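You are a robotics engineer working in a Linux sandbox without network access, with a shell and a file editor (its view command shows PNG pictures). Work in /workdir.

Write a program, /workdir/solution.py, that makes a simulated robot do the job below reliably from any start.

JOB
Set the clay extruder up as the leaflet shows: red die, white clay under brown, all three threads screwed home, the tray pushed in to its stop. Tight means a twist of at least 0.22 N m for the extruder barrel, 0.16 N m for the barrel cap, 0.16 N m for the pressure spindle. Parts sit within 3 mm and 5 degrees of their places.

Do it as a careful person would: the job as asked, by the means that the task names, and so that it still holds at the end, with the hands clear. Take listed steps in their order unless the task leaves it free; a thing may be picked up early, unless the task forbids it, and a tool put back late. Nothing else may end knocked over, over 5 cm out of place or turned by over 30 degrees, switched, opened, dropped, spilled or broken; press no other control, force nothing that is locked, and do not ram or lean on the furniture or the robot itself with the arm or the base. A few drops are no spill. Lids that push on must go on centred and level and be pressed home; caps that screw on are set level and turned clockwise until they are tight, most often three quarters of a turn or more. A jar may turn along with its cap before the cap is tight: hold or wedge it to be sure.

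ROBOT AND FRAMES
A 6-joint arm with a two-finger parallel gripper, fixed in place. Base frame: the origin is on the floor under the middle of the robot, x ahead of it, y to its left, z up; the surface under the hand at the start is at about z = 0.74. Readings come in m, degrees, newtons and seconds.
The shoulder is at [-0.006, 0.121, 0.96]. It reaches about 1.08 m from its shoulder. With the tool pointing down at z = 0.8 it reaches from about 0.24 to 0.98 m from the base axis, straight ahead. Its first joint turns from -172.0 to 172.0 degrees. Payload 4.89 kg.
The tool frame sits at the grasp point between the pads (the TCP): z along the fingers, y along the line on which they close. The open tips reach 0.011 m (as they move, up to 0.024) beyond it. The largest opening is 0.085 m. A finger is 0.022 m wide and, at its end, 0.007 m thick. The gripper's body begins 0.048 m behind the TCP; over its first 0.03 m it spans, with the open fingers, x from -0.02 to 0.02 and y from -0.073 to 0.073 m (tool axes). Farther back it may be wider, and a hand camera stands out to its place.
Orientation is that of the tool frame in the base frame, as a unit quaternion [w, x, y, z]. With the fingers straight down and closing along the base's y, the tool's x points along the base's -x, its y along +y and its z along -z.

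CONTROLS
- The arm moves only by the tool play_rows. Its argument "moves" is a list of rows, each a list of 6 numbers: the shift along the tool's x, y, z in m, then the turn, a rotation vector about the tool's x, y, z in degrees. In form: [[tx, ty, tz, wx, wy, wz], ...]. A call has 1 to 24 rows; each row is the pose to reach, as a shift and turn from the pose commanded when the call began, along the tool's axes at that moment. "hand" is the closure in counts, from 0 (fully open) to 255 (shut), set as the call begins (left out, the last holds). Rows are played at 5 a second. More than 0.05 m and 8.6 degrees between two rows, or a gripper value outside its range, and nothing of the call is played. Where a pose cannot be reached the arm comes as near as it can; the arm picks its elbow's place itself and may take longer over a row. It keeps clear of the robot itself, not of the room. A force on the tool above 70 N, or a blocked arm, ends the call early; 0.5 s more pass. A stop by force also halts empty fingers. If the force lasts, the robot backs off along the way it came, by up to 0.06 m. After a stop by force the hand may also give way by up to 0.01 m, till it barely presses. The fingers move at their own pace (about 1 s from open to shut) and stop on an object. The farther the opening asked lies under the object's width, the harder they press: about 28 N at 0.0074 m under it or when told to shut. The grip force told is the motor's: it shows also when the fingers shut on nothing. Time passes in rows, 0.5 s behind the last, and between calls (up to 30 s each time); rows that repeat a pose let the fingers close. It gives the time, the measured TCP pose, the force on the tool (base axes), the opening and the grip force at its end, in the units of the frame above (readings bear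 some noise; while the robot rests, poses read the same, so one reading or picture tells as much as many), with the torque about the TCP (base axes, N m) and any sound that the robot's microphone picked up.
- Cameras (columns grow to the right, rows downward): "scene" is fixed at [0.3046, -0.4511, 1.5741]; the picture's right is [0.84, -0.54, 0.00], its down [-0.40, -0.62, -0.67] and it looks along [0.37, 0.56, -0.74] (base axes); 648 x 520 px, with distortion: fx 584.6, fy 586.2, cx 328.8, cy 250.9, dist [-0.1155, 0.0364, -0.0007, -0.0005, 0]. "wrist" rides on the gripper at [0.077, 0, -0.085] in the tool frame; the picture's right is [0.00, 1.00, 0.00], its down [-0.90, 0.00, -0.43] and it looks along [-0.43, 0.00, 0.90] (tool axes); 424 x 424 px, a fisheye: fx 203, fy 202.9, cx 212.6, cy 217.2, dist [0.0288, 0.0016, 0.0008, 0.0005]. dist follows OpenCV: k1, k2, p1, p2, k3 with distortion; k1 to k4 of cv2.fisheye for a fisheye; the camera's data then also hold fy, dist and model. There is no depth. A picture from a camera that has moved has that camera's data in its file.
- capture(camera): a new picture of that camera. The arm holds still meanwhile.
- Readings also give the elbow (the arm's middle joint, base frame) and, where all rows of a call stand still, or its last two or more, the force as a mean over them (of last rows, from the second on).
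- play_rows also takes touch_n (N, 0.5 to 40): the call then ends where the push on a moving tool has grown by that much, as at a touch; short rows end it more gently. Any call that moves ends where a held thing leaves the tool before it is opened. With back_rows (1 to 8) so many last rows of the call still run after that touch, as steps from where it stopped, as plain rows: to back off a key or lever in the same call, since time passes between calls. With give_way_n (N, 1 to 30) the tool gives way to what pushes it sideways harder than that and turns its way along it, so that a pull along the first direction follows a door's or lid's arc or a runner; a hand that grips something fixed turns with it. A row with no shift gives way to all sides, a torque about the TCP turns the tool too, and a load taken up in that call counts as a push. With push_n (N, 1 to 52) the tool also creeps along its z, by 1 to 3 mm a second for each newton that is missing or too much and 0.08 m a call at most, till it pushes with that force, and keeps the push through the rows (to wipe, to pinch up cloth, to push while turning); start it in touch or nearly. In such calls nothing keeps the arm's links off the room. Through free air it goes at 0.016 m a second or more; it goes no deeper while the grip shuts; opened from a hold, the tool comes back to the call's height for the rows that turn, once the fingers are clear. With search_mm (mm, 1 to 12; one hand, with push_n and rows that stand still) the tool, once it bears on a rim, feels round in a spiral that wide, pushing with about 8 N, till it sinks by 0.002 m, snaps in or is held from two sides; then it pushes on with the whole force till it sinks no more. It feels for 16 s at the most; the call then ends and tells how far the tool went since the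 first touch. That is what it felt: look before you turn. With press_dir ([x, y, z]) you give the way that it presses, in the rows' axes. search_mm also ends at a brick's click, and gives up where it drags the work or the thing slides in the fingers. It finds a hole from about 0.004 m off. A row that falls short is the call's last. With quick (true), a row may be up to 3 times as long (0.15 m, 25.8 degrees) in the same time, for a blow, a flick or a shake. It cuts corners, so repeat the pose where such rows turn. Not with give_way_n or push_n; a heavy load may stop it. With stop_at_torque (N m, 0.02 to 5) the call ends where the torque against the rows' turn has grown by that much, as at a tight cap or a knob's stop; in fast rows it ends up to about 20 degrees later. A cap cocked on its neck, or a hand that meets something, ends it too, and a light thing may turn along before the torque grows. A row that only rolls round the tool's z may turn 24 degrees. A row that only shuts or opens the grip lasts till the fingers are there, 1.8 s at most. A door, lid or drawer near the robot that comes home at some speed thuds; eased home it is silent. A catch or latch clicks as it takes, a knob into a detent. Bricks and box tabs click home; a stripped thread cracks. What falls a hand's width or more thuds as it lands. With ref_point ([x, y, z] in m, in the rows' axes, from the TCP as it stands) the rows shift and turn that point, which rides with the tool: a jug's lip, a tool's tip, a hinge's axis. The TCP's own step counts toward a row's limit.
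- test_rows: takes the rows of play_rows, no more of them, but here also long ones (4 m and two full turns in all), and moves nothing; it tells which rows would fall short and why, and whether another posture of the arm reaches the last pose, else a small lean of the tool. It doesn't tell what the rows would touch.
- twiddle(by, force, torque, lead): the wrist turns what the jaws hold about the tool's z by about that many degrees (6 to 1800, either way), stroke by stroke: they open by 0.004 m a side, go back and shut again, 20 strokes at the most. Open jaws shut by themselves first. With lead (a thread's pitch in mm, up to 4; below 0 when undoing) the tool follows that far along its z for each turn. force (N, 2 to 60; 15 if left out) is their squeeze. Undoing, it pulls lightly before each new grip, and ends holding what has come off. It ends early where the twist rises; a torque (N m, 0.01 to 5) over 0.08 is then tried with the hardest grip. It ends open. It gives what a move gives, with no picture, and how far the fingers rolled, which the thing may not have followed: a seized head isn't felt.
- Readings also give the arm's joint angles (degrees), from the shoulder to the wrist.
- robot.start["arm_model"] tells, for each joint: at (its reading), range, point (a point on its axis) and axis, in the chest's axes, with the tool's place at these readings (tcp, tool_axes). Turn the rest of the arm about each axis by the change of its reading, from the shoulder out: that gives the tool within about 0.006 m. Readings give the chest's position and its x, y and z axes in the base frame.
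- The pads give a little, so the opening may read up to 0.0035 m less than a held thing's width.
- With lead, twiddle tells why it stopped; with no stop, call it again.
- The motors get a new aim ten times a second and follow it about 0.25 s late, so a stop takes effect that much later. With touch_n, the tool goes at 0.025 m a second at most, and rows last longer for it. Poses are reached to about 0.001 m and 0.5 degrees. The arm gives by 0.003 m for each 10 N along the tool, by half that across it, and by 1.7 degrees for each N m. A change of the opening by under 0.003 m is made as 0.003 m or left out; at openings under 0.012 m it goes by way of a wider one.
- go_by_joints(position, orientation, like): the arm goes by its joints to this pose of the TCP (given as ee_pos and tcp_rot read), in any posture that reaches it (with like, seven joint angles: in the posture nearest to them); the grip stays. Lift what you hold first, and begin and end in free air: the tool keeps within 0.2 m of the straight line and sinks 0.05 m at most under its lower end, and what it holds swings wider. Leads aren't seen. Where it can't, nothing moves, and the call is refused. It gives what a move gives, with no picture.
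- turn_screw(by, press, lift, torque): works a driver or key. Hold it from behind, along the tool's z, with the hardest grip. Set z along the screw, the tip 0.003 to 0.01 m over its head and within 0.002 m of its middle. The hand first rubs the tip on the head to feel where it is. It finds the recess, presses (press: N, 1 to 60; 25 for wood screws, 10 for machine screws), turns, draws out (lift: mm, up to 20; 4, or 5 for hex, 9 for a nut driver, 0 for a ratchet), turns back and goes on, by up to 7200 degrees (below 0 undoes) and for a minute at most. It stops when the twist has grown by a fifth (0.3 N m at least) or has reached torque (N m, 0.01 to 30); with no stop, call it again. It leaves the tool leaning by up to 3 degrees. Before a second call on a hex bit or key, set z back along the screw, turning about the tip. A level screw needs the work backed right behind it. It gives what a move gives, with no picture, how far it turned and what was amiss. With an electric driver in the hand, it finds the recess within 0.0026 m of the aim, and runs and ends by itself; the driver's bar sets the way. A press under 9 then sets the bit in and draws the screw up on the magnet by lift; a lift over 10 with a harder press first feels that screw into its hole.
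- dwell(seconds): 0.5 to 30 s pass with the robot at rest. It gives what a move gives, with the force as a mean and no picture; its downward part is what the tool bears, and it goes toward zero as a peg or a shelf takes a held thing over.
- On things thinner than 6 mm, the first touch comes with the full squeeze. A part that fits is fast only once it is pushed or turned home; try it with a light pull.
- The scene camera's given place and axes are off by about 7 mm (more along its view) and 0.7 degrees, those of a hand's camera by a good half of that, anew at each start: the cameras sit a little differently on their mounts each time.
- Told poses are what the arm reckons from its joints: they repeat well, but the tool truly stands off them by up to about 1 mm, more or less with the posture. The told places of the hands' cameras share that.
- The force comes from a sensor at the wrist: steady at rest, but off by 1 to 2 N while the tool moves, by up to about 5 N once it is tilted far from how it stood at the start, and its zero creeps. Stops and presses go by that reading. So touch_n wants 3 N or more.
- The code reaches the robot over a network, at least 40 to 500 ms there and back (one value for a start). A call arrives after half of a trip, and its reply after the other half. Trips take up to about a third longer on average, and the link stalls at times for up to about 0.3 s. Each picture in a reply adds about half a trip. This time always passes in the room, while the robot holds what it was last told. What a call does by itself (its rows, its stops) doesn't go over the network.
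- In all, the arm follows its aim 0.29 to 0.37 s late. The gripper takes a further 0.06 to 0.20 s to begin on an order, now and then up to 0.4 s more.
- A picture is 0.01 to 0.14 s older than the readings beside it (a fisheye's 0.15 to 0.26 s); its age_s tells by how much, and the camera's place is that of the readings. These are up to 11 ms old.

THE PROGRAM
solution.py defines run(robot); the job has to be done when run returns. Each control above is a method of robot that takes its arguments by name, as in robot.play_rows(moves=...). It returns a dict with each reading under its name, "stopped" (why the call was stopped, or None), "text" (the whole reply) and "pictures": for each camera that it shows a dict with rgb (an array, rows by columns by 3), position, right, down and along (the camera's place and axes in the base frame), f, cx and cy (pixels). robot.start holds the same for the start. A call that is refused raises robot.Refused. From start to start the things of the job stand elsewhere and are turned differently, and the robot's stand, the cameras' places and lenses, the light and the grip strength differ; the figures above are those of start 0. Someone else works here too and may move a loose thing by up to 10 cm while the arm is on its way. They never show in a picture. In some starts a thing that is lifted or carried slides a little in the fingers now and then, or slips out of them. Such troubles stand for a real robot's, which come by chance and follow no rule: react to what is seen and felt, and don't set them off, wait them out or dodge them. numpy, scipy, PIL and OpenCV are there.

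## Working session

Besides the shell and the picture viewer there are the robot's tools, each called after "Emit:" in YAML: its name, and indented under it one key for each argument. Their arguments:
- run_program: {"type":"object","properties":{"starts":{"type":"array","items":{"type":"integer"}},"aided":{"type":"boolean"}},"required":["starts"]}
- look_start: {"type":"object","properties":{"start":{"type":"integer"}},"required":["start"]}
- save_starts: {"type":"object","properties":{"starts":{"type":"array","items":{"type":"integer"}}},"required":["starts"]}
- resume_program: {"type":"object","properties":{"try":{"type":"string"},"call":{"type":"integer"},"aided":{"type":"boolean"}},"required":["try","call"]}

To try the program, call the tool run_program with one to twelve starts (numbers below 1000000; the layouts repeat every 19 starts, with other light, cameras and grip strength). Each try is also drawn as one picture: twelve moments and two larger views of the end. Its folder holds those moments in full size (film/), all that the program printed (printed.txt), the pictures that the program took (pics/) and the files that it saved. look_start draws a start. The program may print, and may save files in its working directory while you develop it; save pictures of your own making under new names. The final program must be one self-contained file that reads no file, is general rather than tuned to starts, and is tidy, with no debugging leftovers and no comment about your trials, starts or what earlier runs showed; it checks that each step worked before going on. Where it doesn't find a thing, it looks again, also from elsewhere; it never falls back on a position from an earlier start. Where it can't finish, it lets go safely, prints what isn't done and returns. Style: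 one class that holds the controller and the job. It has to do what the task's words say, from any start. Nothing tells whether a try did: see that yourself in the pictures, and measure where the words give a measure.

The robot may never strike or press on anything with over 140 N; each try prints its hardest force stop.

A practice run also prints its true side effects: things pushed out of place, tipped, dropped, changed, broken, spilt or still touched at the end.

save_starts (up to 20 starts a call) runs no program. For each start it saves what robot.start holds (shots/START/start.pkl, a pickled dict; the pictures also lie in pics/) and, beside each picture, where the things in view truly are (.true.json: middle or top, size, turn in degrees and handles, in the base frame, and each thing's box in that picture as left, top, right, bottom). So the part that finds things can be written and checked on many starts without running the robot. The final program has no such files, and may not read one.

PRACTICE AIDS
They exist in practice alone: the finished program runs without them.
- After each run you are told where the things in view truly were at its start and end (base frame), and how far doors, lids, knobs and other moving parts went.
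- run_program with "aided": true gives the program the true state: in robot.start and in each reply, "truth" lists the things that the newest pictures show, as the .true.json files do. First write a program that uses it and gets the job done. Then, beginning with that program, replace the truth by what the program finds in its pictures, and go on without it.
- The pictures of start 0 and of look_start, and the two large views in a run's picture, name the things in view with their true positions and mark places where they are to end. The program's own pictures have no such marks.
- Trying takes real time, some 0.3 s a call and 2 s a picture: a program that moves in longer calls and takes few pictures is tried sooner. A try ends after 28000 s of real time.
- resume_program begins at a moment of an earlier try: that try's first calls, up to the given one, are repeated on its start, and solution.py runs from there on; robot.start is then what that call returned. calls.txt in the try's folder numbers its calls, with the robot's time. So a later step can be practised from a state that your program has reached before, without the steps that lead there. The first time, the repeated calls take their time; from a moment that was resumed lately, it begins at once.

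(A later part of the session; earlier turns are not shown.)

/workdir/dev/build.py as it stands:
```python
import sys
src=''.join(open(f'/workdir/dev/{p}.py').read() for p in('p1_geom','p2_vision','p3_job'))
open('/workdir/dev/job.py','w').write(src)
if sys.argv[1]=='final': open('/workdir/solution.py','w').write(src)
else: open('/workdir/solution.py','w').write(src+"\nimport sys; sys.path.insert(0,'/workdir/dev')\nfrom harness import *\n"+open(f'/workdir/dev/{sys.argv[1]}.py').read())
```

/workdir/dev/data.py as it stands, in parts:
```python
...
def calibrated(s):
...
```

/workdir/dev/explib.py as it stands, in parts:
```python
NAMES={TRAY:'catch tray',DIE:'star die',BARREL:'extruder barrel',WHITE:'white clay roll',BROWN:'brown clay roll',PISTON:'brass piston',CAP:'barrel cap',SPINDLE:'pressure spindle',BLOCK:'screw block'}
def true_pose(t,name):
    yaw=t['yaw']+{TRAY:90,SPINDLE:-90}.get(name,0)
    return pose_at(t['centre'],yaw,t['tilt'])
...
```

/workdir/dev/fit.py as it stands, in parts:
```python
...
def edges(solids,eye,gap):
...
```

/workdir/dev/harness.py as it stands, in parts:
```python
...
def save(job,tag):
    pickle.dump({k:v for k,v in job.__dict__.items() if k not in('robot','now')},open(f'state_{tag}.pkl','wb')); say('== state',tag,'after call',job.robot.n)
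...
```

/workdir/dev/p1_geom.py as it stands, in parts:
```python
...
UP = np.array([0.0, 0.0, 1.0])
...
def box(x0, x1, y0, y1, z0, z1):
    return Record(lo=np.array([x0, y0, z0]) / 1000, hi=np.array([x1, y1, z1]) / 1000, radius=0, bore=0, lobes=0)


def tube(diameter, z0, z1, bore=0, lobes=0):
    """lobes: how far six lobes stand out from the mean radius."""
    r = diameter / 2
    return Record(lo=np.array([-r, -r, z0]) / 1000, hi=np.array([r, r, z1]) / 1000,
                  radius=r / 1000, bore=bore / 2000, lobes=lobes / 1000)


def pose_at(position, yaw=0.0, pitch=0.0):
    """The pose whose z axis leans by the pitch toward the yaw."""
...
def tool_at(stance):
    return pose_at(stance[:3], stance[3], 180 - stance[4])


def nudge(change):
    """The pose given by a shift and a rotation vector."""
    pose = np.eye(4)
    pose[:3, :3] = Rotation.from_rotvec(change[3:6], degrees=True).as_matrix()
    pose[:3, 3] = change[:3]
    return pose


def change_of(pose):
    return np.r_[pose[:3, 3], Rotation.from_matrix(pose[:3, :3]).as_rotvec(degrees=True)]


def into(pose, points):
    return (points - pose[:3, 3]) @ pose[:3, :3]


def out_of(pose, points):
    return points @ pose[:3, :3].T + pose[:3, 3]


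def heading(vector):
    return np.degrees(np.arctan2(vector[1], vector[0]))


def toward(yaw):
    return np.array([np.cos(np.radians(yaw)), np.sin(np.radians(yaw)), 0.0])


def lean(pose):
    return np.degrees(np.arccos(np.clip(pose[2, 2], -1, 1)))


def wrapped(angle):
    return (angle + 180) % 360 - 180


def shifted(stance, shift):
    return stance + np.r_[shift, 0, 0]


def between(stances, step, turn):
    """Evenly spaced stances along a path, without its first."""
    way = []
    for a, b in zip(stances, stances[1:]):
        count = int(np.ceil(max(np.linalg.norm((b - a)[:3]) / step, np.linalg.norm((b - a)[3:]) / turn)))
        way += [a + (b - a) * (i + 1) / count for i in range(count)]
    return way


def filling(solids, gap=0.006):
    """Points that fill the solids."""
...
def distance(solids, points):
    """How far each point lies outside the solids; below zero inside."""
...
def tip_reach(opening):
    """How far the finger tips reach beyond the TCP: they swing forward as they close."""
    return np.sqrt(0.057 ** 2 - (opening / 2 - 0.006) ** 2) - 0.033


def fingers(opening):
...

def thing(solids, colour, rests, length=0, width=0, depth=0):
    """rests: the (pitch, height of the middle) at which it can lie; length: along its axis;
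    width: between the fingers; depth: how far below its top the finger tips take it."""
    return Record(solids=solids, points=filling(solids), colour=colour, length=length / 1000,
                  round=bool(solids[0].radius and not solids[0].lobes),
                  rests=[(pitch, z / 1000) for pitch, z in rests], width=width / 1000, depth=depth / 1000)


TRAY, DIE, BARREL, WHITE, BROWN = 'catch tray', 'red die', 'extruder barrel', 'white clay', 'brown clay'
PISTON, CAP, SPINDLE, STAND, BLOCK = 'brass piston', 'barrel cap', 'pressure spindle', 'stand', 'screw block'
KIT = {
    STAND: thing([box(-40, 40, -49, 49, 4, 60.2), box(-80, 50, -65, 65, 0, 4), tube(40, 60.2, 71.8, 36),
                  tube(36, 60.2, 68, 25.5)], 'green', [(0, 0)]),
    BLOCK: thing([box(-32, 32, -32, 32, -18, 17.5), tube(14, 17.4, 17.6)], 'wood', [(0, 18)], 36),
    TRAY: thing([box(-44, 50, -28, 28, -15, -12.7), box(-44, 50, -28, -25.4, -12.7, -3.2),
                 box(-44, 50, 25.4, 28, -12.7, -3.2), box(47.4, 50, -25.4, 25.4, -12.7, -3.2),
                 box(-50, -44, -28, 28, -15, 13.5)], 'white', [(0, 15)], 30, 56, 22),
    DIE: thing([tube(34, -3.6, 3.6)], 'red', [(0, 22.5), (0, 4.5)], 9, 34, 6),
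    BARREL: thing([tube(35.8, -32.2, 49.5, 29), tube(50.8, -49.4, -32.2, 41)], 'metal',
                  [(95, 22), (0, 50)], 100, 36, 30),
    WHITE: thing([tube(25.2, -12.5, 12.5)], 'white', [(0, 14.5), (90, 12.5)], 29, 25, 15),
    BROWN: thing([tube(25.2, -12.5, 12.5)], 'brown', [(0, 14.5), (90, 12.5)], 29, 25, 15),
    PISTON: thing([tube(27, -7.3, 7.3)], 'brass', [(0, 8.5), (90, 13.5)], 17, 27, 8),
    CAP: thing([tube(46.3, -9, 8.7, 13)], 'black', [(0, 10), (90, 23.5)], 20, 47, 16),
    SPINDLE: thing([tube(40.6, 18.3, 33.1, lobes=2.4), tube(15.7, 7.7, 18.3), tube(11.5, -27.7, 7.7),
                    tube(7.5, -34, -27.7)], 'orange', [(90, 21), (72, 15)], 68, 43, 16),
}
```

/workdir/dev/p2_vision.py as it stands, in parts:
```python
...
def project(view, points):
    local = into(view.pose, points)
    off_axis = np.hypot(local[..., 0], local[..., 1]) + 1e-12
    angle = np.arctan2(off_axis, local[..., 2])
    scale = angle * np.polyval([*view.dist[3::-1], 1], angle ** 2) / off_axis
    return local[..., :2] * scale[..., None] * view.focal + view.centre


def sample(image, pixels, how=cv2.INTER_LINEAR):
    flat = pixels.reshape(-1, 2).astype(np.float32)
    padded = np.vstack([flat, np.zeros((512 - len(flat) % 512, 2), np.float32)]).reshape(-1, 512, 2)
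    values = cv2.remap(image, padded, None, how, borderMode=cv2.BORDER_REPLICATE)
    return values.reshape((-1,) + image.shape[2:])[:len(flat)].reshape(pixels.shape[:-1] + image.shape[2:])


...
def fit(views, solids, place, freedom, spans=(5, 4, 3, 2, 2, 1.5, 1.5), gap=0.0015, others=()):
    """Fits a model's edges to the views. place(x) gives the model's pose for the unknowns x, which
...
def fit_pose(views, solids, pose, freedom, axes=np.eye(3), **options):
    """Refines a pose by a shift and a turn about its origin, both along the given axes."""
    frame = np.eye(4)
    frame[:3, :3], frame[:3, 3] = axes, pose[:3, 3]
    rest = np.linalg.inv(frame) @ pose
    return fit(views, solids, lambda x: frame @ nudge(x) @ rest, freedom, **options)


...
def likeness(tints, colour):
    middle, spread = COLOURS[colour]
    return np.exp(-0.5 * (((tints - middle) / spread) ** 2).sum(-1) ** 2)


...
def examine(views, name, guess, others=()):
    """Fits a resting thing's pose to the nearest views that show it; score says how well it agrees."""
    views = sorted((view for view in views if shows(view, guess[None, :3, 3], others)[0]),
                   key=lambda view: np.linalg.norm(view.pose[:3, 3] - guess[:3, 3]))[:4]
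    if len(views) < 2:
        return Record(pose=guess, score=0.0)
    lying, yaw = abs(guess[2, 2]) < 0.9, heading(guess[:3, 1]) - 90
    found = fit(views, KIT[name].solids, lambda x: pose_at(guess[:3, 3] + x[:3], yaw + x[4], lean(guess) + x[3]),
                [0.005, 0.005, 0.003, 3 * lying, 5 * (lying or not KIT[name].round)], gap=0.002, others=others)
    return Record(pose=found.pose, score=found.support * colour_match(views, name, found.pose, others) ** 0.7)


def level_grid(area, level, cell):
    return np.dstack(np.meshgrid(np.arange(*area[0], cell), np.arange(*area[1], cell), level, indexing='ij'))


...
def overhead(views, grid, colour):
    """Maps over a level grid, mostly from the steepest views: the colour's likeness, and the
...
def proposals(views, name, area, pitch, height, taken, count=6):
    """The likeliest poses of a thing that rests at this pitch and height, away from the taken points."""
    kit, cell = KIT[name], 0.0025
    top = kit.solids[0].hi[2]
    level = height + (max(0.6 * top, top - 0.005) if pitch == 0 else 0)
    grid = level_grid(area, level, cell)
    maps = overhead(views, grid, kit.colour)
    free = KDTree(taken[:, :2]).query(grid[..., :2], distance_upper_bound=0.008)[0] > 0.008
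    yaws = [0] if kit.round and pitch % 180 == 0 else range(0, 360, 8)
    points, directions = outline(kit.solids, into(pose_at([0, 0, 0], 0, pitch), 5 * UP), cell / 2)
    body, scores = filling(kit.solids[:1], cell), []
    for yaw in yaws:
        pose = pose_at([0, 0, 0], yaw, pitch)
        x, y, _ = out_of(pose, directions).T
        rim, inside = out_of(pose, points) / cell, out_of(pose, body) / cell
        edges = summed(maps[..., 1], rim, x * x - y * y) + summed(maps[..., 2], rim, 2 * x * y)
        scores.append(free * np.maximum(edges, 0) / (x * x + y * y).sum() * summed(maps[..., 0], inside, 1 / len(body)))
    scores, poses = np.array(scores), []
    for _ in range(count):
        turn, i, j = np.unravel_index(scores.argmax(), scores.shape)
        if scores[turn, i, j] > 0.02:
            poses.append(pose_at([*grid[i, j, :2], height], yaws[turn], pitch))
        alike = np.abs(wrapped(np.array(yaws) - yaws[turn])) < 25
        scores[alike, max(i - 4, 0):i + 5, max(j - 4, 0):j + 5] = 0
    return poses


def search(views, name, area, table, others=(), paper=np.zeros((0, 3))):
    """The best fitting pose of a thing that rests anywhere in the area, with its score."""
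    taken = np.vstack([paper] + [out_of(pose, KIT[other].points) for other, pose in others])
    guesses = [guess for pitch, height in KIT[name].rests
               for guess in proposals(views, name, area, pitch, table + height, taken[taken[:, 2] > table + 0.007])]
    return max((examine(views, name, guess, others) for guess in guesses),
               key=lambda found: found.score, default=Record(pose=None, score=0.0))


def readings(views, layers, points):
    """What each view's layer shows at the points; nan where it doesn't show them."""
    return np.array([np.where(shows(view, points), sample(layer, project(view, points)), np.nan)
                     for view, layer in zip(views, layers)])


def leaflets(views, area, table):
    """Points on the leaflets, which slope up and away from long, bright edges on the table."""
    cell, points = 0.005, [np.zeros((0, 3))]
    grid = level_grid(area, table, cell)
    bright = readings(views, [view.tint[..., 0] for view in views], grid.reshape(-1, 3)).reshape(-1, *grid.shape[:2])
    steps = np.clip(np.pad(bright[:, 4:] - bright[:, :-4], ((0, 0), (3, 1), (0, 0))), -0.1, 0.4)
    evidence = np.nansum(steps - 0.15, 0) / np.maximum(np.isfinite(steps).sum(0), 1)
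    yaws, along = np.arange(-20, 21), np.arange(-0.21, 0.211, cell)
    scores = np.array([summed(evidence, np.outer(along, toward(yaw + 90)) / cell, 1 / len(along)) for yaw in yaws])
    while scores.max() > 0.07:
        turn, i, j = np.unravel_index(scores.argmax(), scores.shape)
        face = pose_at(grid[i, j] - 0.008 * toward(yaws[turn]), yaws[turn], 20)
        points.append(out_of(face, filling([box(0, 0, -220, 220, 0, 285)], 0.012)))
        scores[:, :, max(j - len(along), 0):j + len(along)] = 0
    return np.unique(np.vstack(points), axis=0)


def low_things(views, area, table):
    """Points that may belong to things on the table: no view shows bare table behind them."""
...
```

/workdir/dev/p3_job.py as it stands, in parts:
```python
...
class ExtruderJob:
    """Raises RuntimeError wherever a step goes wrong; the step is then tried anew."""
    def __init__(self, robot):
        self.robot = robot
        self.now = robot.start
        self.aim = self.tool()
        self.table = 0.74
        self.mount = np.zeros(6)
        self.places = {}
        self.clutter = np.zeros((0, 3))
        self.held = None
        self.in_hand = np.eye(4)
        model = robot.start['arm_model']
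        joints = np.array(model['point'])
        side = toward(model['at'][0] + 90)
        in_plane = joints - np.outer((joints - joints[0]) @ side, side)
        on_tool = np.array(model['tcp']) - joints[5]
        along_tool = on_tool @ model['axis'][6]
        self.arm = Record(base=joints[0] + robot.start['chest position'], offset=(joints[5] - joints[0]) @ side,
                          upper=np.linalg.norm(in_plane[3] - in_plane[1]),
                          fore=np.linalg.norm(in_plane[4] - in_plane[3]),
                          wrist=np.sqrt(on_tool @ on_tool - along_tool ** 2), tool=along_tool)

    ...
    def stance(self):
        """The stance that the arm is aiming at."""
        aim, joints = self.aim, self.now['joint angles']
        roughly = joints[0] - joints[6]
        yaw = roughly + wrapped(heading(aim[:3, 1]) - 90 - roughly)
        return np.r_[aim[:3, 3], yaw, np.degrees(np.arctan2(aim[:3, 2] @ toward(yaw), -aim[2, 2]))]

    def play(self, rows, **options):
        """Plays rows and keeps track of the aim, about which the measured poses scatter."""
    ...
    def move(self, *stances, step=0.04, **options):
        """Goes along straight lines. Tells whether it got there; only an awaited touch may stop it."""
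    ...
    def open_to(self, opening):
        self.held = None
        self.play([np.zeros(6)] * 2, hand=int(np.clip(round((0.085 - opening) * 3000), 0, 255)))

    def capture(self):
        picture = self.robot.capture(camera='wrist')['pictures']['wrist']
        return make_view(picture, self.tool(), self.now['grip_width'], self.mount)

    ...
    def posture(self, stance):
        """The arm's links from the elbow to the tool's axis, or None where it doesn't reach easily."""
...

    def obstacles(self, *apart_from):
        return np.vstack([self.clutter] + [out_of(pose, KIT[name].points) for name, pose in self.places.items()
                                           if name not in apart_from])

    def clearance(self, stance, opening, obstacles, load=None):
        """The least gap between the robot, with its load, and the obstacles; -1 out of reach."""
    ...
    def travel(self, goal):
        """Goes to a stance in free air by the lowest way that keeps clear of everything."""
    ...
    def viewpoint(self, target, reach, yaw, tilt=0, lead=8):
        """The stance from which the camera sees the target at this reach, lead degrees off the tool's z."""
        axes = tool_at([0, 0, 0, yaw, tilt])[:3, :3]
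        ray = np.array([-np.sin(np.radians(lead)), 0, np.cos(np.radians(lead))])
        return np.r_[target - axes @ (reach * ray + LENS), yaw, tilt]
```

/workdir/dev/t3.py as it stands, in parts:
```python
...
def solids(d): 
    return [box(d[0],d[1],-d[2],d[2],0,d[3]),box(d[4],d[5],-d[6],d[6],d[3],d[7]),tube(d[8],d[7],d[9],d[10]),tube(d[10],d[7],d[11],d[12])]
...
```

View /workdir/tmp/a.png

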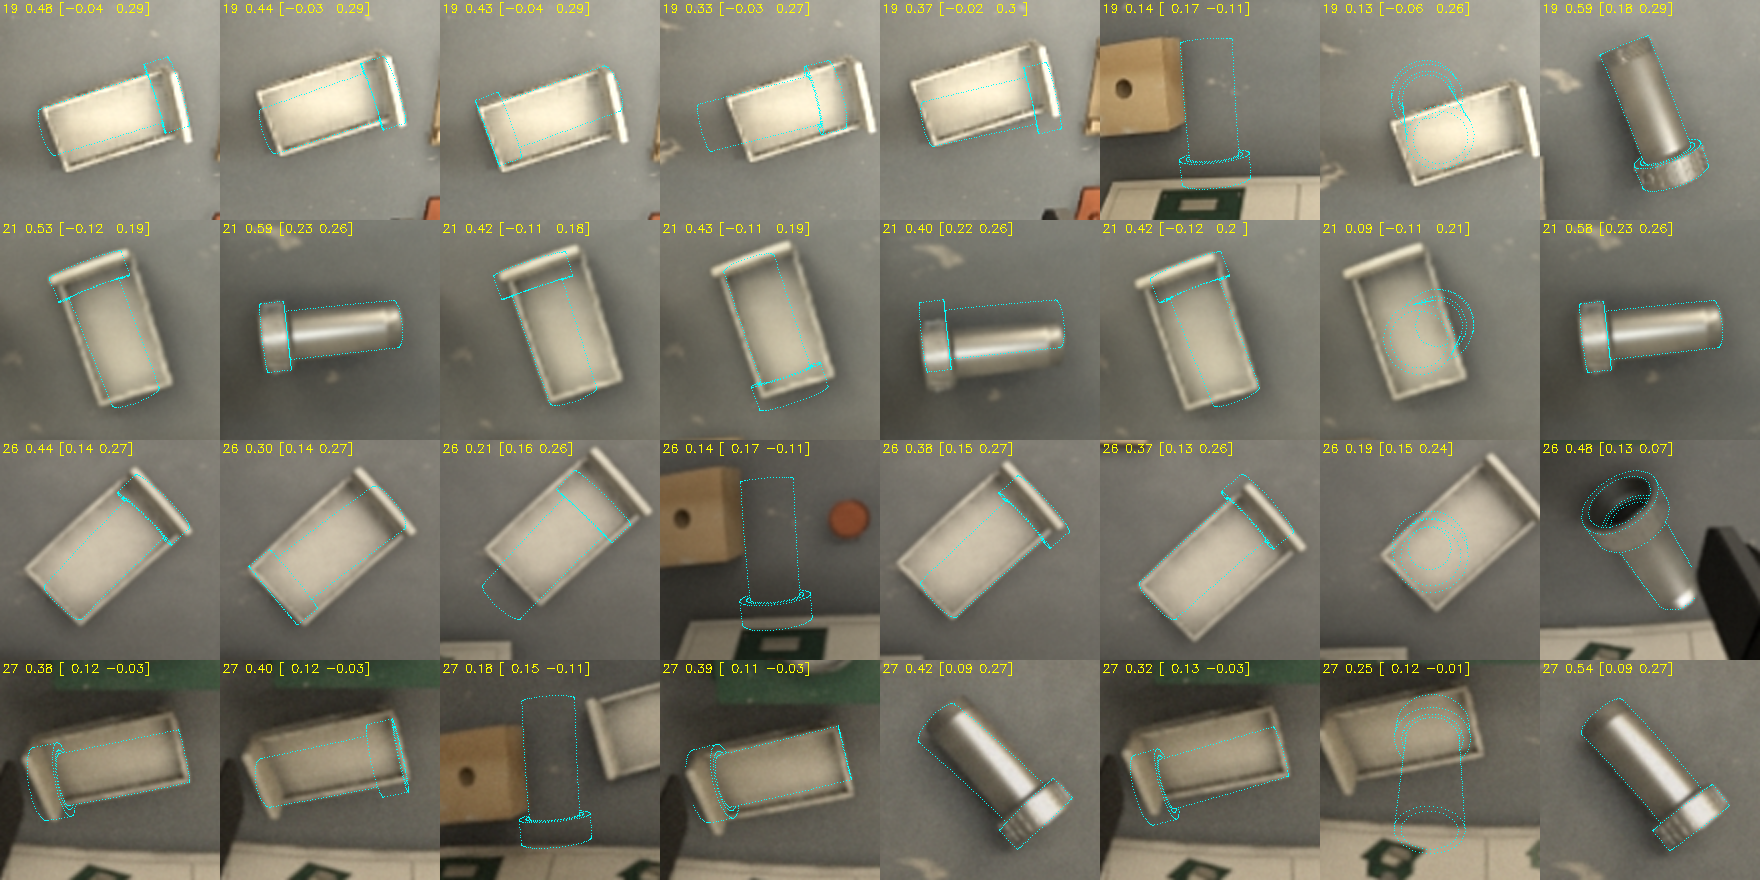

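```bash
cd /workdir/dev; python3 - <<'E'
p='p2_vision.py'; s=open(p).read()
s=s.replace('''    maps = overhead(views, grid, kit.colour)
    free = KDTree(taken[:, :2]).query(grid[..., :2], distance_upper_bound=0.008)[0] > 0.008
''','''    free = KDTree(taken[:, :2]).query(grid[..., :2], distance_upper_bound=0.006)[0] > 0.006
    maps = overhead(views, grid, kit.colour) * free[..., None]
''')
a=s.index("def search("); b=s.index("def readings")
s=s[:a]+'''def search(views, name, area, table, others=(), paper=np.zeros((0, 3))):
    """The best fitting pose of a thing that rests anywhere in the area, with its score."""
    taken = np.vstack([paper] + [out_of(pose, filling(KIT[other].solids[:1 if other == STAND else None]))
                                 for other, pose in others])
    best = Record(pose=None, score=0.0)
    for pitch, height in KIT[name].rests:
        for guess in proposals(views, name, area, pitch, table + height, taken):
            best = max(best, examine(views, name, guess, others), key=lambda found: found.score)
    return polish(views, name, best, others) if best.score and not KIT[name].round or name == BARREL else best


def polish(views, name, best, others=()):
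    """Fits again from round about a pose, as a fit may cling to the wrong edges."""
    for _ in range(2):
        middle, yaw, pitch = best.pose[:3, 3], heading(best.pose[:3, 1]) - 90, lean(best.pose)
        for along, across, turn in np.vstack([np.eye(3), -np.eye(3)]) * (0.005, 0.006, 6):
            guess = pose_at(middle + along * toward(yaw) + across * toward(yaw + 90), yaw + turn, pitch)
            best = max(best, examine(views, name, guess, others), key=lambda found: found.score)
    return best


'''+s[b:]
s=s.replace("    return polish(views, name, best, others) if best.score and not KIT[name].round or name == BARREL else best","    return polish(views, name, best, others) if best.score else best")
open(p,'w').write(s)
E
python3 build.py final
cat > t9.py <<'E'
from data import *
for s in map(int,sys.argv[1:]):
    V,T,o=calibrated(s); W=V[:1]+V[8:]; c=o.pose[:3,3].copy(); 
    area=[(c[0]-.3,c[0]+.3),(c[1]-.46,c[1]+.44)]; t=time.time(); line=f'{s} '; O=[(STAND,o.pose)]
    L=leaflets(W,[(c[0]+.08,c[0]+.45),(c[1]-.9,c[1]+.9)],c[2])
    for n in [BLOCK,TRAY,DIE,WHITE,BROWN,PISTON,CAP,SPINDLE,BARREL]:
        f=search(W,n,area,c[2],O,L); g=search(W,n,area,c[2],O+[(n,f.pose)],L) if n in(BARREL,SPINDLE,WHITE) else Record(score=0)
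        O.append((n,f.pose))
        P=true_pose(T[NAMES[n]],n); e=(f.pose[:3,3]-P[:3,3])*1000; ang=np.degrees(np.arccos(min(1,f.pose[:3,2]@P[:3,2]))) if n!=TRAY else wrapped(heading(f.pose[:3,0])-heading(P[:3,0]))
        line+=f'|{n.split()[-1][:4]} {f.score:.2f}/{g.score:.2f} {np.linalg.norm(e):.1f} {ang:.0f}'
    print(line,f'{time.time()-t:.0f}s',flush=True)
E
export OMP_NUM_THREADS=1; python3 t9.py 19 20 21 22 23 > ../tmp/o1 & python3 t9.py 24 25 26 27 28 > ../tmp/o2; wait; cat ../tmp/o1 ../tmp/o2
```

```text
19 |bloc 0.85/0.00 1.2 0|tray 0.50/0.00 1.2 -0|die 0.77/0.00 1.6 0|clay 0.59/0.13 1.0 0|clay 0.89/0.00 1.3 0|pist 0.78/0.00 2.0 0|cap 0.65/0.00 1.2 0|spin 0.54/0.06 1.0 0|barr 0.59/0.20 1.3 2 29s
20 |bloc 0.88/0.00 1.1 0|tray 0.50/0.00 1.7 -1|die 0.83/0.00 1.6 0|clay 0.47/0.14 1.4 0|clay 0.88/0.00 1.0 0|pist 0.65/0.00 2.2 0|cap 0.56/0.00 1.5 0|spin 0.50/0.00 1.1 138|barr 0.61/0.21 1.7 0 27s
21 |bloc 0.78/0.00 2.3 0|tray 0.55/0.00 2.2 -0|die 0.76/0.00 2.0 0|clay 0.58/0.15 1.5 0|clay 0.82/0.00 2.6 0|pist 0.68/0.00 1.2 0|cap 0.65/0.00 1.7 0|spin 0.41/0.05 2.4 3|barr 0.59/0.27 1.9 1 28s
22 |bloc 0.62/0.00 1.2 0|tray 0.57/0.00 3.0 1|die 0.70/0.00 1.7 0|clay 0.51/0.21 0.4 0|clay 0.56/0.00 0.6 0|pist 0.64/0.00 0.2 0|cap 0.53/0.00 1.2 0|spin 0.43/0.06 2.4 2|barr 0.56/0.24 1.4 1 28s
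23 |bloc 0.87/0.00 0.7 0|tray 0.72/0.00 0.4 0|die 0.88/0.00 1.0 0|clay 0.64/0.27 0.7 0|clay 0.87/0.00 1.1 0|pist 0.69/0.00 1.1 0|cap 0.69/0.00 1.0 0|spin 0.50/0.05 0.7 2|barr 0.60/0.29 1.7 2 31s
24 |bloc 0.70/0.00 1.3 0|tray 0.66/0.00 6.3 0|die 0.60/0.00 1.4 0|clay 0.50/0.15 1.3 0|clay 0.69/0.00 1.5 0|pist 0.68/0.00 1.1 0|cap 0.60/0.00 1.6 0|spin 0.49/0.06 0.6 1|barr 0.57/0.21 2.8 1 29s
25 |bloc 0.85/0.00 2.2 0|tray 0.50/0.00 5.0 1|die 0.69/0.00 2.9 0|clay 0.49/0.14 2.2 0|clay 0.60/0.00 1.4 0|pist 0.62/0.00 2.9 0|cap 0.67/0.00 2.1 0|spin 0.42/0.05 4.5 1|barr 0.64/0.25 4.9 1 28s
26 |bloc 0.69/0.00 0.6 0|tray 0.52/0.00 2.6 -0|die 0.76/0.00 1.5 0|clay 0.66/0.22 4.1 0|clay 0.70/0.00 2.3 0|pist 0.56/0.00 2.3 0|cap 0.52/0.00 1.1 0|spin 0.54/0.08 1.5 28|barr 0.45/0.21 3.1 3 28s
27 |bloc 0.81/0.00 1.6 0|tray 0.66/0.00 1.5 -0|die 0.82/0.00 1.2 0|clay 0.59/0.21 2.0 0|clay 0.80/0.00 1.7 0|pist 0.69/0.00 1.2 0|cap 0.63/0.00 2.3 0|spin 0.44/0.07 7.0 6|barr 0.56/0.39 1.8 2 28s
28 |bloc 0.62/0.00 2.2 0|tray 0.62/0.00 4.4 1|die 0.68/0.00 3.2 0|clay 0.51/0.20 1.8 0|clay 0.62/0.00 1.3 0|pist 0.73/0.00 0.7 0|cap 0.58/0.00 2.7 0|spin 0.49/0.06 2.2 3|barr 0.65/0.23 3.4 1 31s
```

```bash
cd /workdir/dev; cp p3_job.py ../tmp/p3_old.py; python3 - <<'E'
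p='p1_geom.py'; s=open(p).read()
s=s.replace('''def thing(solids, colour, rests, length=0, width=0, depth=0):
    """rests: the (pitch, height of the middle) at which it can lie; length: along its axis;
    width: between the fingers; depth: how far below its top the finger tips take it."""''','''def thing(solids, colour, rests, length=0, width=0, depth=0, waist=0):
    """rests: the (pitch, height of the middle) at which it can lie; length: along its axis;
    width: between the fingers; depth: how far below its top the finger tips take it when it
    stands; waist: where along its axis they take it when it lies."""''')
s=s.replace('''                  round=bool(solids[0].radius and not solids[0].lobes),
                  rests=[(pitch, z / 1000) for pitch, z in rests], width=width / 1000, depth=depth / 1000)''','''                  round=bool(solids[0].radius and not solids[0].lobes), width=width / 1000,
                  rests=[(pitch, z / 1000) for pitch, z in rests], depth=depth / 1000, waist=waist / 1000)''')
s=s.replace("[(0, 15)], 30, 56, 22)","[(0, 15)], 30, 56, 25)").replace("9, 34, 6)","9, 34, 6.5)").replace("100, 36, 30)","100, 36, 30, 5)")
s=s.replace("29, 25, 15)","29, 25, 18)").replace("17, 27, 8)","17, 27, 10)").replace("20, 47, 16)","20, 47, 17)").replace("68, 43, 16)","68, 43, 19, 25.7)")
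s=s.replace('''def between(''','''def backed(stance, way):
    """The stance drawn back along the fingers."""
    return shifted(stance, -way * tool_at(stance)[:3, 2])


def yaw_of(pose):
    return heading(pose[:3, 1]) - 90


def stands(pose):
    return abs(pose[2, 2]) > 0.9


def righting(in_hand):
    """The hand's tilt at which a thing that it holds so is upright."""
    return np.degrees(np.arctan2(-in_hand[0, 2], -in_hand[2, 2]))


def between(''')
s+='''
# The parts in the leaflet's order, with the heights of their middles in the finished extruder.
HOME = {TRAY: 0.020, DIE: 0.073, BARREL: 0.113, WHITE: 0.092, BROWN: 0.121, PISTON: 0.144, CAP: 0.161, SPINDLE: 0.1865}
# How far each thread goes in, and the twist that it is given: well over what counts as tight.
THREADS = {BARREL: (0.006, 0.33), CAP: (0.006, 0.26), SPINDLE: (0.012, 0.24)}
MOUTH = HOME[BARREL] + KIT[BARREL].length / 2
# Along the stand: the tray's middle before the bridge, where it is let go, and at its stop.
TRAY_BEFORE, TRAY_DOWN, TRAY_HOME = -0.099, -0.065, -0.011
TRAY_LANE = [box(-120, -40, -45, 45, 0, 70), box(-150, -120, -32, 32, 24, 70)]
'''
open(p,'w').write(s)

p='p2_vision.py'; s=open(p).read()
s=s.replace("    lying, yaw = abs(guess[2, 2]) < 0.9, heading(guess[:3, 1]) - 90\n","    lying, yaw = not stands(guess), yaw_of(guess)\n")
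s=s.replace("        middle, yaw, pitch = best.pose[:3, 3], heading(best.pose[:3, 1]) - 90, lean(best.pose)\n","        middle, yaw, pitch = best.pose[:3, 3], yaw_of(best.pose), lean(best.pose)\n")
s=s.replace("        for along, across, turn in np.vstack([np.eye(3), -np.eye(3)]) * (0.005, 0.006, 6):\n","        changes = np.diag((0.005, 0.006, 6))[:2 if KIT[name].round and stands(best.pose) else 3]\n        for along, across, turn in np.vstack([changes, -changes]):\n")
s=s.replace("box(0, 0, -220, 220, 0, 285)","box(0, 0, -230, 230, 0, 285)")
open(p,'w').write(s)

p='p3_job.py'; s=open(p).read()
s=s.replace('''        self.clutter = np.zeros((0, 3))
''','''        self.paper = self.clutter = np.zeros((0, 3))
        self.done = []
''')
s=s.replace("heading(aim[:3, 1]) - 90 - roughly","yaw_of(aim) - roughly")
s=s.replace('''        return np.vstack([self.clutter] + [out_of(pose, KIT[name].points) for name, pose in self.places.items()
                                           if name not in apart_from])''','''        things = [out_of(pose, KIT[name].points) for name, pose in self.others(*apart_from)]
        return np.vstack([self.paper, self.clutter] + things)''')
s=s.replace('''    def obstacles(self''','''    def others(self, *apart_from):
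        return [(name, pose) for name, pose in self.places.items() if name not in apart_from]

    def obstacles(self''')
s+='''
    # ------------------------------------------------------------ looking

    def on_stand(self, height, x=0.0):
        return out_of(self.places[STAND], np.array([x, 0, height]))

    def around_stand(self, x0, x1, y0, y1):
        return self.places[STAND][:2, 3:] + [[x0, x1], [y0, y1]]

    def look(self, target, reach, yaw, tilt=0, lead=0):
        """Takes a picture of the target from this viewpoint, or from the likest one that is free."""
        obstacles = self.obstacles()
        ways = ((yaw, tilt), (heading(target), 0), (heading(target), 25))
        for (yaw, tilt), farther, aside in product(ways, (0, 0.03, 0.06, 0.1), (0, 10, 20)):
            stance = self.viewpoint(target, reach + farther, yaw, tilt, lead + aside)
            if self.clearance(stance, self.now['grip_width'], obstacles) > 0.02:
                self.travel(stance)
                return self.capture()
        raise RuntimeError('no free place to look from')

    def find_stand(self):
        """Finds the stand and the leaflets from high up, then fits stand and camera mount together."""
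        views, high = [], self.table + 0.34
        self.move(np.r_[self.stance()[:2], high, 0, 0])
        for x, y in ((0.55, -0.1), (0.55, 0.15), (0.5, 0.4), (0.7, 0), (0.5, -0.4)):
            self.move(np.array([x, y, high, 0, 0]))
            views.append(self.capture())
            found = search(views, STAND, ((0.3, 0.95), (-0.5, 0.5)), self.table)
            if found.score > 0.4:
                break
        else:
            raise RuntimeError('the stand is not in sight')
        middle, yaw = np.r_[found.pose[:2, 3], self.table], yaw_of(found.pose)
        self.places = {STAND: pose_at(middle, yaw)}
        self.paper = leaflets(views, self.around_stand(0.08, 0.4, -0.9, 0.9), self.table)
        close = [self.look(self.on_stand(0.06, -0.015), *where, lead=8) for where in (
            (0.18, 0, 30), (0.18, 70, 15), (0.18, 135, 0), (0.23, 70, -15),
            (0.23, -70, -15), (0.18, -140, 0), (0.18, -70, 15), (0.18, 0, 0))]

        def place(x):
            for view in views + close:
                view.pose = view.told @ nudge(x[4:])
            return pose_at(middle + x[:3], yaw + x[3])

        found = fit(close, KIT[STAND].solids, place, [0.01, 0.01, 0.002, 5] + [0.004] * 3 + [0.4] * 3,
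                    spans=(12, 10, 8, 6, 5, 4, 3, 3, 2, 2, 1.5, 1.5), gap=0.0025)
        if found.support < 0.55:
            raise RuntimeError('the stand does not show clearly')
        self.places[STAND], self.table, self.mount = found.pose, found.pose[2, 3], found.x[4:]
        self.overviews = views + close[-1:]

    def note(self, name, pose):
        """Keeps a thing's pose, and drops the clutter that stood for it or for the die's board."""
        self.places[name] = pose
        gaps = KDTree(out_of(pose, KIT[name].points)[:, :2]).query(self.clutter[:, :2])[0]
        self.clutter = self.clutter[gaps > (0.045 if name == DIE else 0.015)]

    def find(self, name, views, area):
        """Looks for a thing where it last was and all over the area. Tells whether it is there."""
        others = self.others(name)
        found = search(views, name, area, self.table, others, self.paper)
        if name in self.places:
            again = polish(views, name, examine(views, name, self.places.pop(name), others), others)
            found = max(again, found, key=lambda either: either.score)
        if found.score > 0.33:
            self.note(name, found.pose)
        return name in self.places

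    def survey(self, wider):
        """Looks over the table round the stand for the loose parts and for what else is there."""
        self.open_to(0.085)
        views, self.overviews = self.overviews, []
        for x, y in ((-0.19, -0.02), (-0.19, -0.27), (0.06, -0.27), (0.06, -0.02), (0.06, 0.24), (-0.19, 0.24)):
            spot = self.places[STAND][:3, 3] + (x - wider / 2, y + wider * np.sign(y), 0)
            views.append(self.look(spot, 0.3, 0))
        if len(views) > 6:
            self.paper = leaflets(views, self.around_stand(0.08, 0.4, -0.9, 0.9), self.table)
            self.clutter = low_things(views, self.around_stand(-0.3, 0.25, -0.5, 0.6), self.table)
            self.note(STAND, self.places[STAND])
        area = self.around_stand(-0.3 - wider, 0.3, -0.46 - wider, 0.44 + wider)
        for name in (BLOCK, TRAY, DIE, WHITE, BROWN, PISTON, CAP, SPINDLE, BARREL):
            if name not in self.done:
                self.find(name, views, area)

    def measure(self, name, yaw):
        """Looks for a thing anew from two sides. Tells whether it is still about where it was."""
        middle = self.places[name][:3, 3]
        views = [self.look(middle, 0.17, yaw, 0, lead) for lead in (-10, 25)]
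        return self.find(name, views, middle[:2, None] + (-0.13, 0.13))

    # ------------------------------------------------------------ taking and putting down

    def grasp(self, name, yaw, tilt):
        """The stance in which the fingers take a thing where it rests."""
        kit, pose, along = KIT[name], self.places[name], tool_at([0, 0, 0, yaw, tilt])[:3, 2]
        if stands(pose):
            tips = pose[:3, 3] + (kit.length / 2 - kit.depth) * UP
        else:
            tips = out_of(pose, kit.waist * UP) + 0.012 * along
        too_low = self.table + 0.003 + 0.011 * abs(np.sin(np.radians(tilt))) - tips[2]
        return backed(np.r_[tips, yaw, tilt], tip_reach(kit.width) + max(too_low, 0) / -along[2])

    def carrying(self, point, yaw, in_hand=None, pitch=0):
        """The stance that holds the load with its middle at the point, upright or at a pitch."""
        in_hand = self.in_hand if in_hand is None else in_hand
        stance = np.array([0, 0, 0, yaw, righting(in_hand) - pitch])
        return shifted(stance, point - (tool_at(stance) @ in_hand)[:3, 3])

    def tray_yaw(self, in_hand):
        """The hand's yaw that lines the tray up with the stand, if the wrist turns so far."""
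        yaw = wrapped(yaw_of(self.places[STAND]) - yaw_of(tool_at(np.zeros(5)) @ in_hand))
        return next((yaw + turn for turn in (0, -360, 360) if all(
            self.posture(self.carrying(self.on_stand(0.03, x), yaw + turn, in_hand)) is not None
            for x in (TRAY_BEFORE, TRAY_DOWN))), None)

    def best_grip(self, name):
        """The grip with the most room. Best is one that can put the part in as it is, next one that
        can stand it up, last one that can only move it."""
        kit, pose, obstacles, grips = KIT[name], self.places[name], self.obstacles(), []
        first, step = (0, 180) if name == TRAY or not stands(pose) else (0, 15) if kit.round else (30, 60)
        yaws = [yaw for yaw in yaw_of(pose) + first + np.arange(-360, 541, step) if abs(yaw - heading(pose[:3, 3])) < 190]
        for yaw, tilt, gap in product(yaws, (0, 15, 30, 38, 45, 52, 60, -15, -30, -38, -45, -52, -60), (0.011, 0.006)):
            in_hand = np.linalg.inv(tool_at(self.grasp(name, yaw, tilt))) @ pose
            later = abs(righting(in_hand))
            ready = later < 1 and (name != TRAY or self.tray_yaw(in_hand) is not None)
            cost = (0 if ready else 8 if later < 66 else 16) + abs(yaw - heading(pose[:3, 3])) / 100
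            cost += max(abs(tilt), later * (later < 66)) / 10
            grips.append(Record(yaw=yaw, tilt=tilt, opening=kit.width + 2 * gap, ready=ready, cost=cost))
        best, merit = None, -np.inf
        for grip in sorted(grips, key=lambda grip: grip.cost):
            if 8 - grip.cost <= merit:
                break
            stance = self.grasp(name, grip.yaw, grip.tilt)
            room = 1000 * min(self.clearance(backed(stance, way), grip.opening, obstacles) for way in (0, 0.025, 0.05))
            if room > 1.5 and min(room, 8) - grip.cost > merit:
                best, merit = grip, min(room, 8) - grip.cost
        if best is None:
            raise RuntimeError(f'no room to take the {name}')
        return best

    def take(self, name):
        """Picks a part up. Tells whether it can be put in as it is held."""
        for _ in range(4):
            if name not in self.places:
                raise RuntimeError(f'the {name} is not in sight')
            before, grip = self.places[name], self.best_grip(name)
            self.open_to(grip.opening)
            views = [self.look(before[:3, 3], 0.17, grip.yaw)]
            self.travel(backed(self.grasp(name, grip.yaw, grip.tilt), 0.05))
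            if self.find(name, views + [self.capture()], before[:2, 3:] + (-0.13, 0.13)):
                change = change_of(np.linalg.inv(before) @ self.places[name])
                if np.linalg.norm(change[:3]) < 0.005 and np.linalg.norm(change[3:]) < 8:
                    break
        else:
            raise RuntimeError(f'the {name} does not keep its place')
        stance = self.grasp(name, grip.yaw + wrapped(yaw_of(self.places[name]) - yaw_of(before)), grip.tilt)
        self.move(backed(stance, 0.045))
        if not self.move(stance, touch_n=6) and np.linalg.norm((self.stance() - stance)[:3]) > 0.003:
            raise RuntimeError(f'the fingers met something on their way to the {name}')
        self.open_to(KIT[name].width - 0.015)
        if abs(self.now['grip_width'] - KIT[name].width) > 0.005:
            raise RuntimeError(f'the fingers did not close on the {name}')
        self.held, self.in_hand = name, np.linalg.inv(self.tool()) @ self.places.pop(name)
        self.in_hand[1, 3] = 0
        self.move(shifted(self.stance(), 0.05 * UP), step=0.015)
        return grip.ready

    def measure_load(self):
        """Sees how the load has slid or swung between the fingers."""
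        tool, sideways = self.tool(), abs(righting(self.in_hand)) > 20
        found = fit_pose([self.capture()], KIT[self.held].solids, tool @ self.in_hand,
                         [0.003 * sideways, 0, 0.003, 0, 5 * sideways, 0], tool[:3, :3])
        if found.support > 0.3:
            self.in_hand = np.linalg.inv(tool) @ found.pose

    def lower(self, point, yaw, over, slack):
        """Lowers the upright load from some way over the point until its middle is no more than the
        slack above it, feeling round for the opening if it meets a rim."""
        def too_high():
            return (self.tool() @ self.in_hand)[2, 3] - point[2] > slack

        self.measure_load()
        self.move(self.carrying(point + over * UP, yaw))
        self.move(self.carrying(point - 0.003 * UP, yaw), touch_n=4)
        if too_high():
            self.play([np.zeros(6)] * 4, push_n=8, search_mm=4, press_dir=(-self.aim[2, :3]).tolist())
            self.measure_load()
        if too_high():
            raise RuntimeError(f'the {self.held} does not go in')

    def release(self):
        """Opens the fingers and draws them back."""
        name, pose = self.held, self.tool() @ self.in_hand
        self.open_to(self.now['grip_width'] + 0.016)
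        self.places[name] = pose_at(pose[:3, 3], yaw_of(pose), 0 if stands(pose) else lean(pose))
        self.move(backed(self.stance(), 0.06))

    def free_spot(self, pitch):
        """The stance that sets the load down on the table where there is room, near the hand and stand."""
        kit, obstacles, here = KIT[self.held], self.obstacles(), self.stance()
        spots = level_grid(self.around_stand(-0.22, 0.12, -0.36, 0.32), self.table, 0.02).reshape(-1, 3)
        local = into(self.places[STAND], spots)
        spots = spots[(distance(TRAY_LANE, local + 0.03 * UP) > 0.05) | (self.held == TRAY)]
        room = np.minimum(KDTree(obstacles[:, :2]).query(spots[:, :2])[0], 0.09)
        ways = np.linalg.norm(spots - here[:3], axis=1) + np.linalg.norm(spots - self.on_stand(0), axis=1)
        height = -out_of(pose_at([0, 0, 0], 0, pitch), kit.points)[:, 2].min()
        yaws = np.arange(-180, 181, 30)
        for spot in spots[np.argsort(ways - 8 * room)[:60]]:
            stances = [self.carrying(spot + height * UP, yaw, pitch=pitch) for yaw in yaws]
            turned = [abs(wrapped(yaw_of(tool_at(stance) @ self.in_hand))) for stance in stances]
            for i in np.argsort(turned if self.held == TRAY else np.abs(yaws - here[3])):
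                if all(self.clearance(backed(stances[i], way), kit.width + 0.016, obstacles) > 0.015 for way in (0, 0.06)):
                    return stances[i]
        raise RuntimeError(f'no room to put the {self.held} down')

    def set_down(self):
        """Stands the load up, the spindle in its block; lays it down if the hand can't tilt so far."""
        tilt = righting(self.in_hand)
        if self.held == SPINDLE and abs(tilt) < 70:
            return self.stand_in_block()
        stance = self.free_spot(0 if abs(tilt) < 70 else 90 * np.sign(tilt))
        self.travel(shifted(stance, 0.03 * UP))
        self.move(shifted(stance, -0.012 * UP), touch_n=4)
        self.release()

    def stand_in_block(self):
        if BLOCK not in self.places:
            raise RuntimeError(f'the {BLOCK} is not in sight')
        point, obstacles = out_of(self.places[BLOCK], 0.024 * UP), self.obstacles()

        def merit(yaw):
            stance = self.carrying(point, yaw)
            room = min(self.clearance(backed(stance, way), 0.064, obstacles) for way in (0, 0.06))
            return min(room, 0.012) - abs(yaw - self.stance()[3]) * 2e-5

        yaw = max(range(-180, 181, 15), key=merit)
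        self.travel(self.carrying(point + 0.05 * UP, yaw))
        self.lower(point, yaw, 0.034, 0.008)
        self.release()

    def fetch(self, name):
        """Takes a part from straight above, after standing it somewhere else if need be."""
        for _ in range(4):
            if name == SPINDLE and name in self.places and not stands(self.places[name]) and BLOCK in self.places:
                self.measure(BLOCK, 0)
            if self.take(name):
                return
            self.set_down()
        raise RuntimeError(f'the {name} cannot be taken from above')

    # ------------------------------------------------------------ the steps

    def pose_on_stand(self, name, x=0.0):
        """Looks at a part on the stand from two sides; gives how far it is from its place, if it is there."""
        home = pose_at(self.on_stand(HOME[name], x), yaw_of(self.places[STAND]))
        top = home[:3, 3] + KIT[name].length / 2 * UP
        views = [self.look(top, 0.15, yaw_of(home) + turn, 20, 15) for turn in (40, -40)]
        found = examine(views, name, home, self.others(name))
        return found.pose[:3, 3] - home[:3, 3] if found.score > 0.25 else np.full(3, np.inf)

    def put_tray(self):
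        for name in list(self.places):
            in_lane = distance(TRAY_LANE, into(self.places[STAND], out_of(self.places[name], KIT[name].points)))
            if name in HOME and name != TRAY and in_lane.min() < 0.003:
                if name == SPINDLE and BLOCK in self.places:
                    self.measure(BLOCK, 0)
                self.take(name)
                self.set_down()
        self.fetch(TRAY)
        yaw = self.tray_yaw(self.in_hand)
        self.travel(self.carrying(self.on_stand(0.05, TRAY_BEFORE), yaw))
        self.move(self.carrying(self.on_stand(0.046, TRAY_DOWN), yaw), touch_n=5)
        self.lower(self.on_stand(HOME[TRAY], TRAY_DOWN), yaw, 0.012, 0.003)
        self.release()
        self.push_tray(TRAY_DOWN)

    def push_tray(self, start):
        """Pushes the tray along its rails by its handle until it meets the stop."""
        def behind(x, height):
            return backed(np.r_[self.on_stand(height, x - 0.061), yaw_of(self.places[STAND]), 10], tip_reach(0.02))

        self.open_to(0.02)
        self.travel(behind(start - 0.01, 0.06))
        self.move(behind(start - 0.01, 0.025), touch_n=5)
        self.move(behind(TRAY_HOME + 0.008, 0.025), touch_n=5)
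        short = into(self.places[STAND], behind(TRAY_HOME, 0.025)[:3])[0] - into(self.places[STAND], self.tool()[:3, 3])[0]
        self.places[TRAY] = pose_at(self.on_stand(HOME[TRAY], TRAY_HOME - short), yaw_of(self.places[STAND]))
        self.move(behind(TRAY_HOME - short - 0.01, 0.025), behind(TRAY_HOME - short - 0.015, 0.08))
        self.pose_on_stand(TRAY, TRAY_HOME)
        if abs(short) > 0.0025:
            raise RuntimeError('the tray did not come to its stop')

    def put_die(self):
        self.fetch(DIE)
        self.travel(self.carrying(self.on_stand(HOME[DIE] + 0.025), 0))
        self.lower(self.on_stand(HOME[DIE]), 0, 0.01, 0.0022)
        self.release()
        if np.linalg.norm(self.pose_on_stand(DIE)) > 0.002:
            raise RuntimeError('the die does not lie in its seat')

    def shows_in_barrel(self, name):
        """Whether the part is the topmost thing in the barrel."""
        view = self.look(self.on_stand(MOUTH), 0.135, 0, lead=2)
        face = self.on_stand(HOME[name] + KIT[name].length / 2) + filling([tube(18, 0, 0)], 0.002)
        return likeness(sample(view.tint, project(view, face)), KIT[name].colour).mean() > -1

    def drop_in(self, name):
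        kit = KIT[name]
        self.fetch(name)
        sticks_out = kit.length - kit.depth
        self.travel(self.carrying(self.on_stand(MOUTH + kit.length / 2 + 0.022), 0))
        self.lower(self.on_stand(MOUTH + kit.length / 2 - sticks_out), 0, sticks_out + 0.006, sticks_out - 0.003)
        self.release()
        self.places[name] = pose_at(self.on_stand(HOME[name]))
        if not self.shows_in_barrel(name):
            raise RuntimeError(f'the {name} does not show in the barrel')

    def screw_in(self, name):
        way, torque = THREADS[name]
        self.fetch(name)
        yaw, seat = heading(self.on_stand(0)) + 120, self.on_stand(HOME[name] + way)
        self.travel(self.carrying(seat + 0.028 * UP, yaw))
        self.lower(seat, yaw, 0.012, 0.002)
        for _ in range(2):
            self.play([[0, 0, 0, 0, 0, 12 * (row + 1)] for row in range(11)], push_n=6, stop_at_torque=0.2)
            if self.now['stopped']:
                raise RuntimeError(f'the {name} binds on its thread')
        self.held, self.places[name] = None, pose_at(self.on_stand(HOME[name]))
        for _ in range(int(way / 0.005) + 2):
            self.now = self.robot.twiddle(by=1800, force=28, torque=torque, lead=2)
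            self.aim = self.tool()
            if 'rose to the torque' in self.now['text']:
                break
        else:
            raise RuntimeError(f'the {name} does not tighten')
        self.open_to(KIT[name].width + 0.02)
        self.move(backed(self.stance(), 0.06))
        if np.linalg.norm(self.pose_on_stand(name)) > 0.0025:
            raise RuntimeError(f'the {name} is tight but not home')

    def let_go(self):
        """Puts down what the hand holds and draws it back."""
        if self.held:
            self.move(shifted(self.stance(), 0.04 * UP))
            self.set_down()
        else:
            self.open_to(min(self.now['grip_width'] + 0.016, 0.085))
            self.move(backed(self.stance(), 0.05))

    def put_in(self, name):
        if name == TRAY:
            self.put_tray()
        elif name == DIE:
            self.put_die()
        elif name in THREADS:
            self.screw_in(name)
        else:
            self.drop_in(name)

    def run(self):
        self.find_stand()
        self.survey(0)
        for name in HOME:
            for attempt in range(4):
                try:
                    if attempt:
                        self.let_go()
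                        self.survey(0.06 * (attempt - 1))
                    self.put_in(name)
                    break
                except (RuntimeError, self.robot.Refused) as trouble:
                    print(f'{name}: {trouble}')
            else:
                print('Not done:', ', '.join(name for name in HOME if name not in self.done))
                return
            self.done.append(name)
        print('The extruder is set up.')


def run(robot):
    ExtruderJob(robot).run()
'''
open(p,'w').write(s)
E
cat > e5.py <<'E'
exec(open('/workdir/dev/devrun.py').read())
E
cat > devrun.py <<'E'
exec(open('/workdir/dev/explib.py').read())
import builtins, traceback, functools, os
def print(*a): builtins.print(*a); say('PRINT',*a)
def mm(v): return np.round(np.asarray(v)*1000,1)
def truth_err(j,name,pose):
    t=j.robot.truth.get(NAMES.get(name))
    if not t: return ''
    P=true_pose(t,name); return f'err {mm(pose[:3,3]-P[:3,3])} ang {np.degrees(np.arccos(min(1,pose[:3,2]@P[:3,2]))):.0f}'
LAST={}
def spy_fn(name):
    f=globals()[name]
    @functools.wraps(f)
    def g(*a,**k):
        o=f(*a,**k); LAST[name]=o; return o
    globals()[name]=g
for n_ in('examine','polish','search','fit','fit_pose'): spy_fn(n_)
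def wrap(name,after=None,before=None):
    f=getattr(ExtruderJob,name,None)
    if f is None: return
    def g(j,*a,**k):
        if before: before(j,*a,**k)
        o=f(j,*a,**k)
        if after: after(j,o,*a,**k)
        return o
    setattr(ExtruderJob,name,g)
wrap('find',lambda j,o,name,*a,**k: say('  find',name,o,'search',round(LAST['search'].score,2),'last',round(LAST['polish'].score,2) if 'polish' in LAST else '',*( [into(j.places[STAND],j.places[name][:3,3]),round(yaw_of(j.places[name])),round(lean(j.places[name])),truth_err(j,name,j.places[name])] if o else [])))
wrap('find_stand',lambda j,o: say('  stand',j.places[STAND][:3,3],round(yaw_of(j.places[STAND]),2),'mount',j.mount,'support',round(LAST['fit'].support,2)))
wrap('best_grip',lambda j,o,name: say('  grip',name,{a:round(float(b),3) for a,b in o.__dict__.items()}))
wrap('measure_load',lambda j,o,*a: say('  load',j.held,mm(LAST['fit_pose'].x[:3]),LAST['fit_pose'].x[4].round(1),round(LAST['fit_pose'].support,2),'at',mm(into(j.places[STAND],(j.tool()@j.in_hand)[:3,3])),truth_err(j,j.held,j.tool()@j.in_hand)))
wrap('lower',lambda j,o,p,*a: say('  lowered',j.held,'off',mm((j.tool()@j.in_hand)[:3,3]-p)))
wrap('pose_on_stand',lambda j,o,name,*a: say('  onstand',name,mm(o),round(LAST['examine'].score,2),truth_err(j,name,LAST['examine'].pose)))
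wrap('put_in',before=lambda j,name: (say('=====',name),save(j,name.split()[0]+name.split()[1][:3])))
wrap('take',before=lambda j,name: say('-- take',name))
wrap('set_down',before=lambda j: say('-- set down',j.held))
def run(robot):
    r=Spy(robot)
    try:
        if os.path.exists('/workdir/dev/resume.txt'): exec(open('/workdir/dev/resume.txt').read(),globals(),dict(r=r))
        else: ExtruderJob(r).run()
    except Exception: say(traceback.format_exc()); raise
E
python3 build.py e5; python3 -c "import job"; grep -n "overviews" p3_job.py
```

```text
210:        self.overviews = views + close[-1:]
232:        views, self.overviews = self.overviews, []
```

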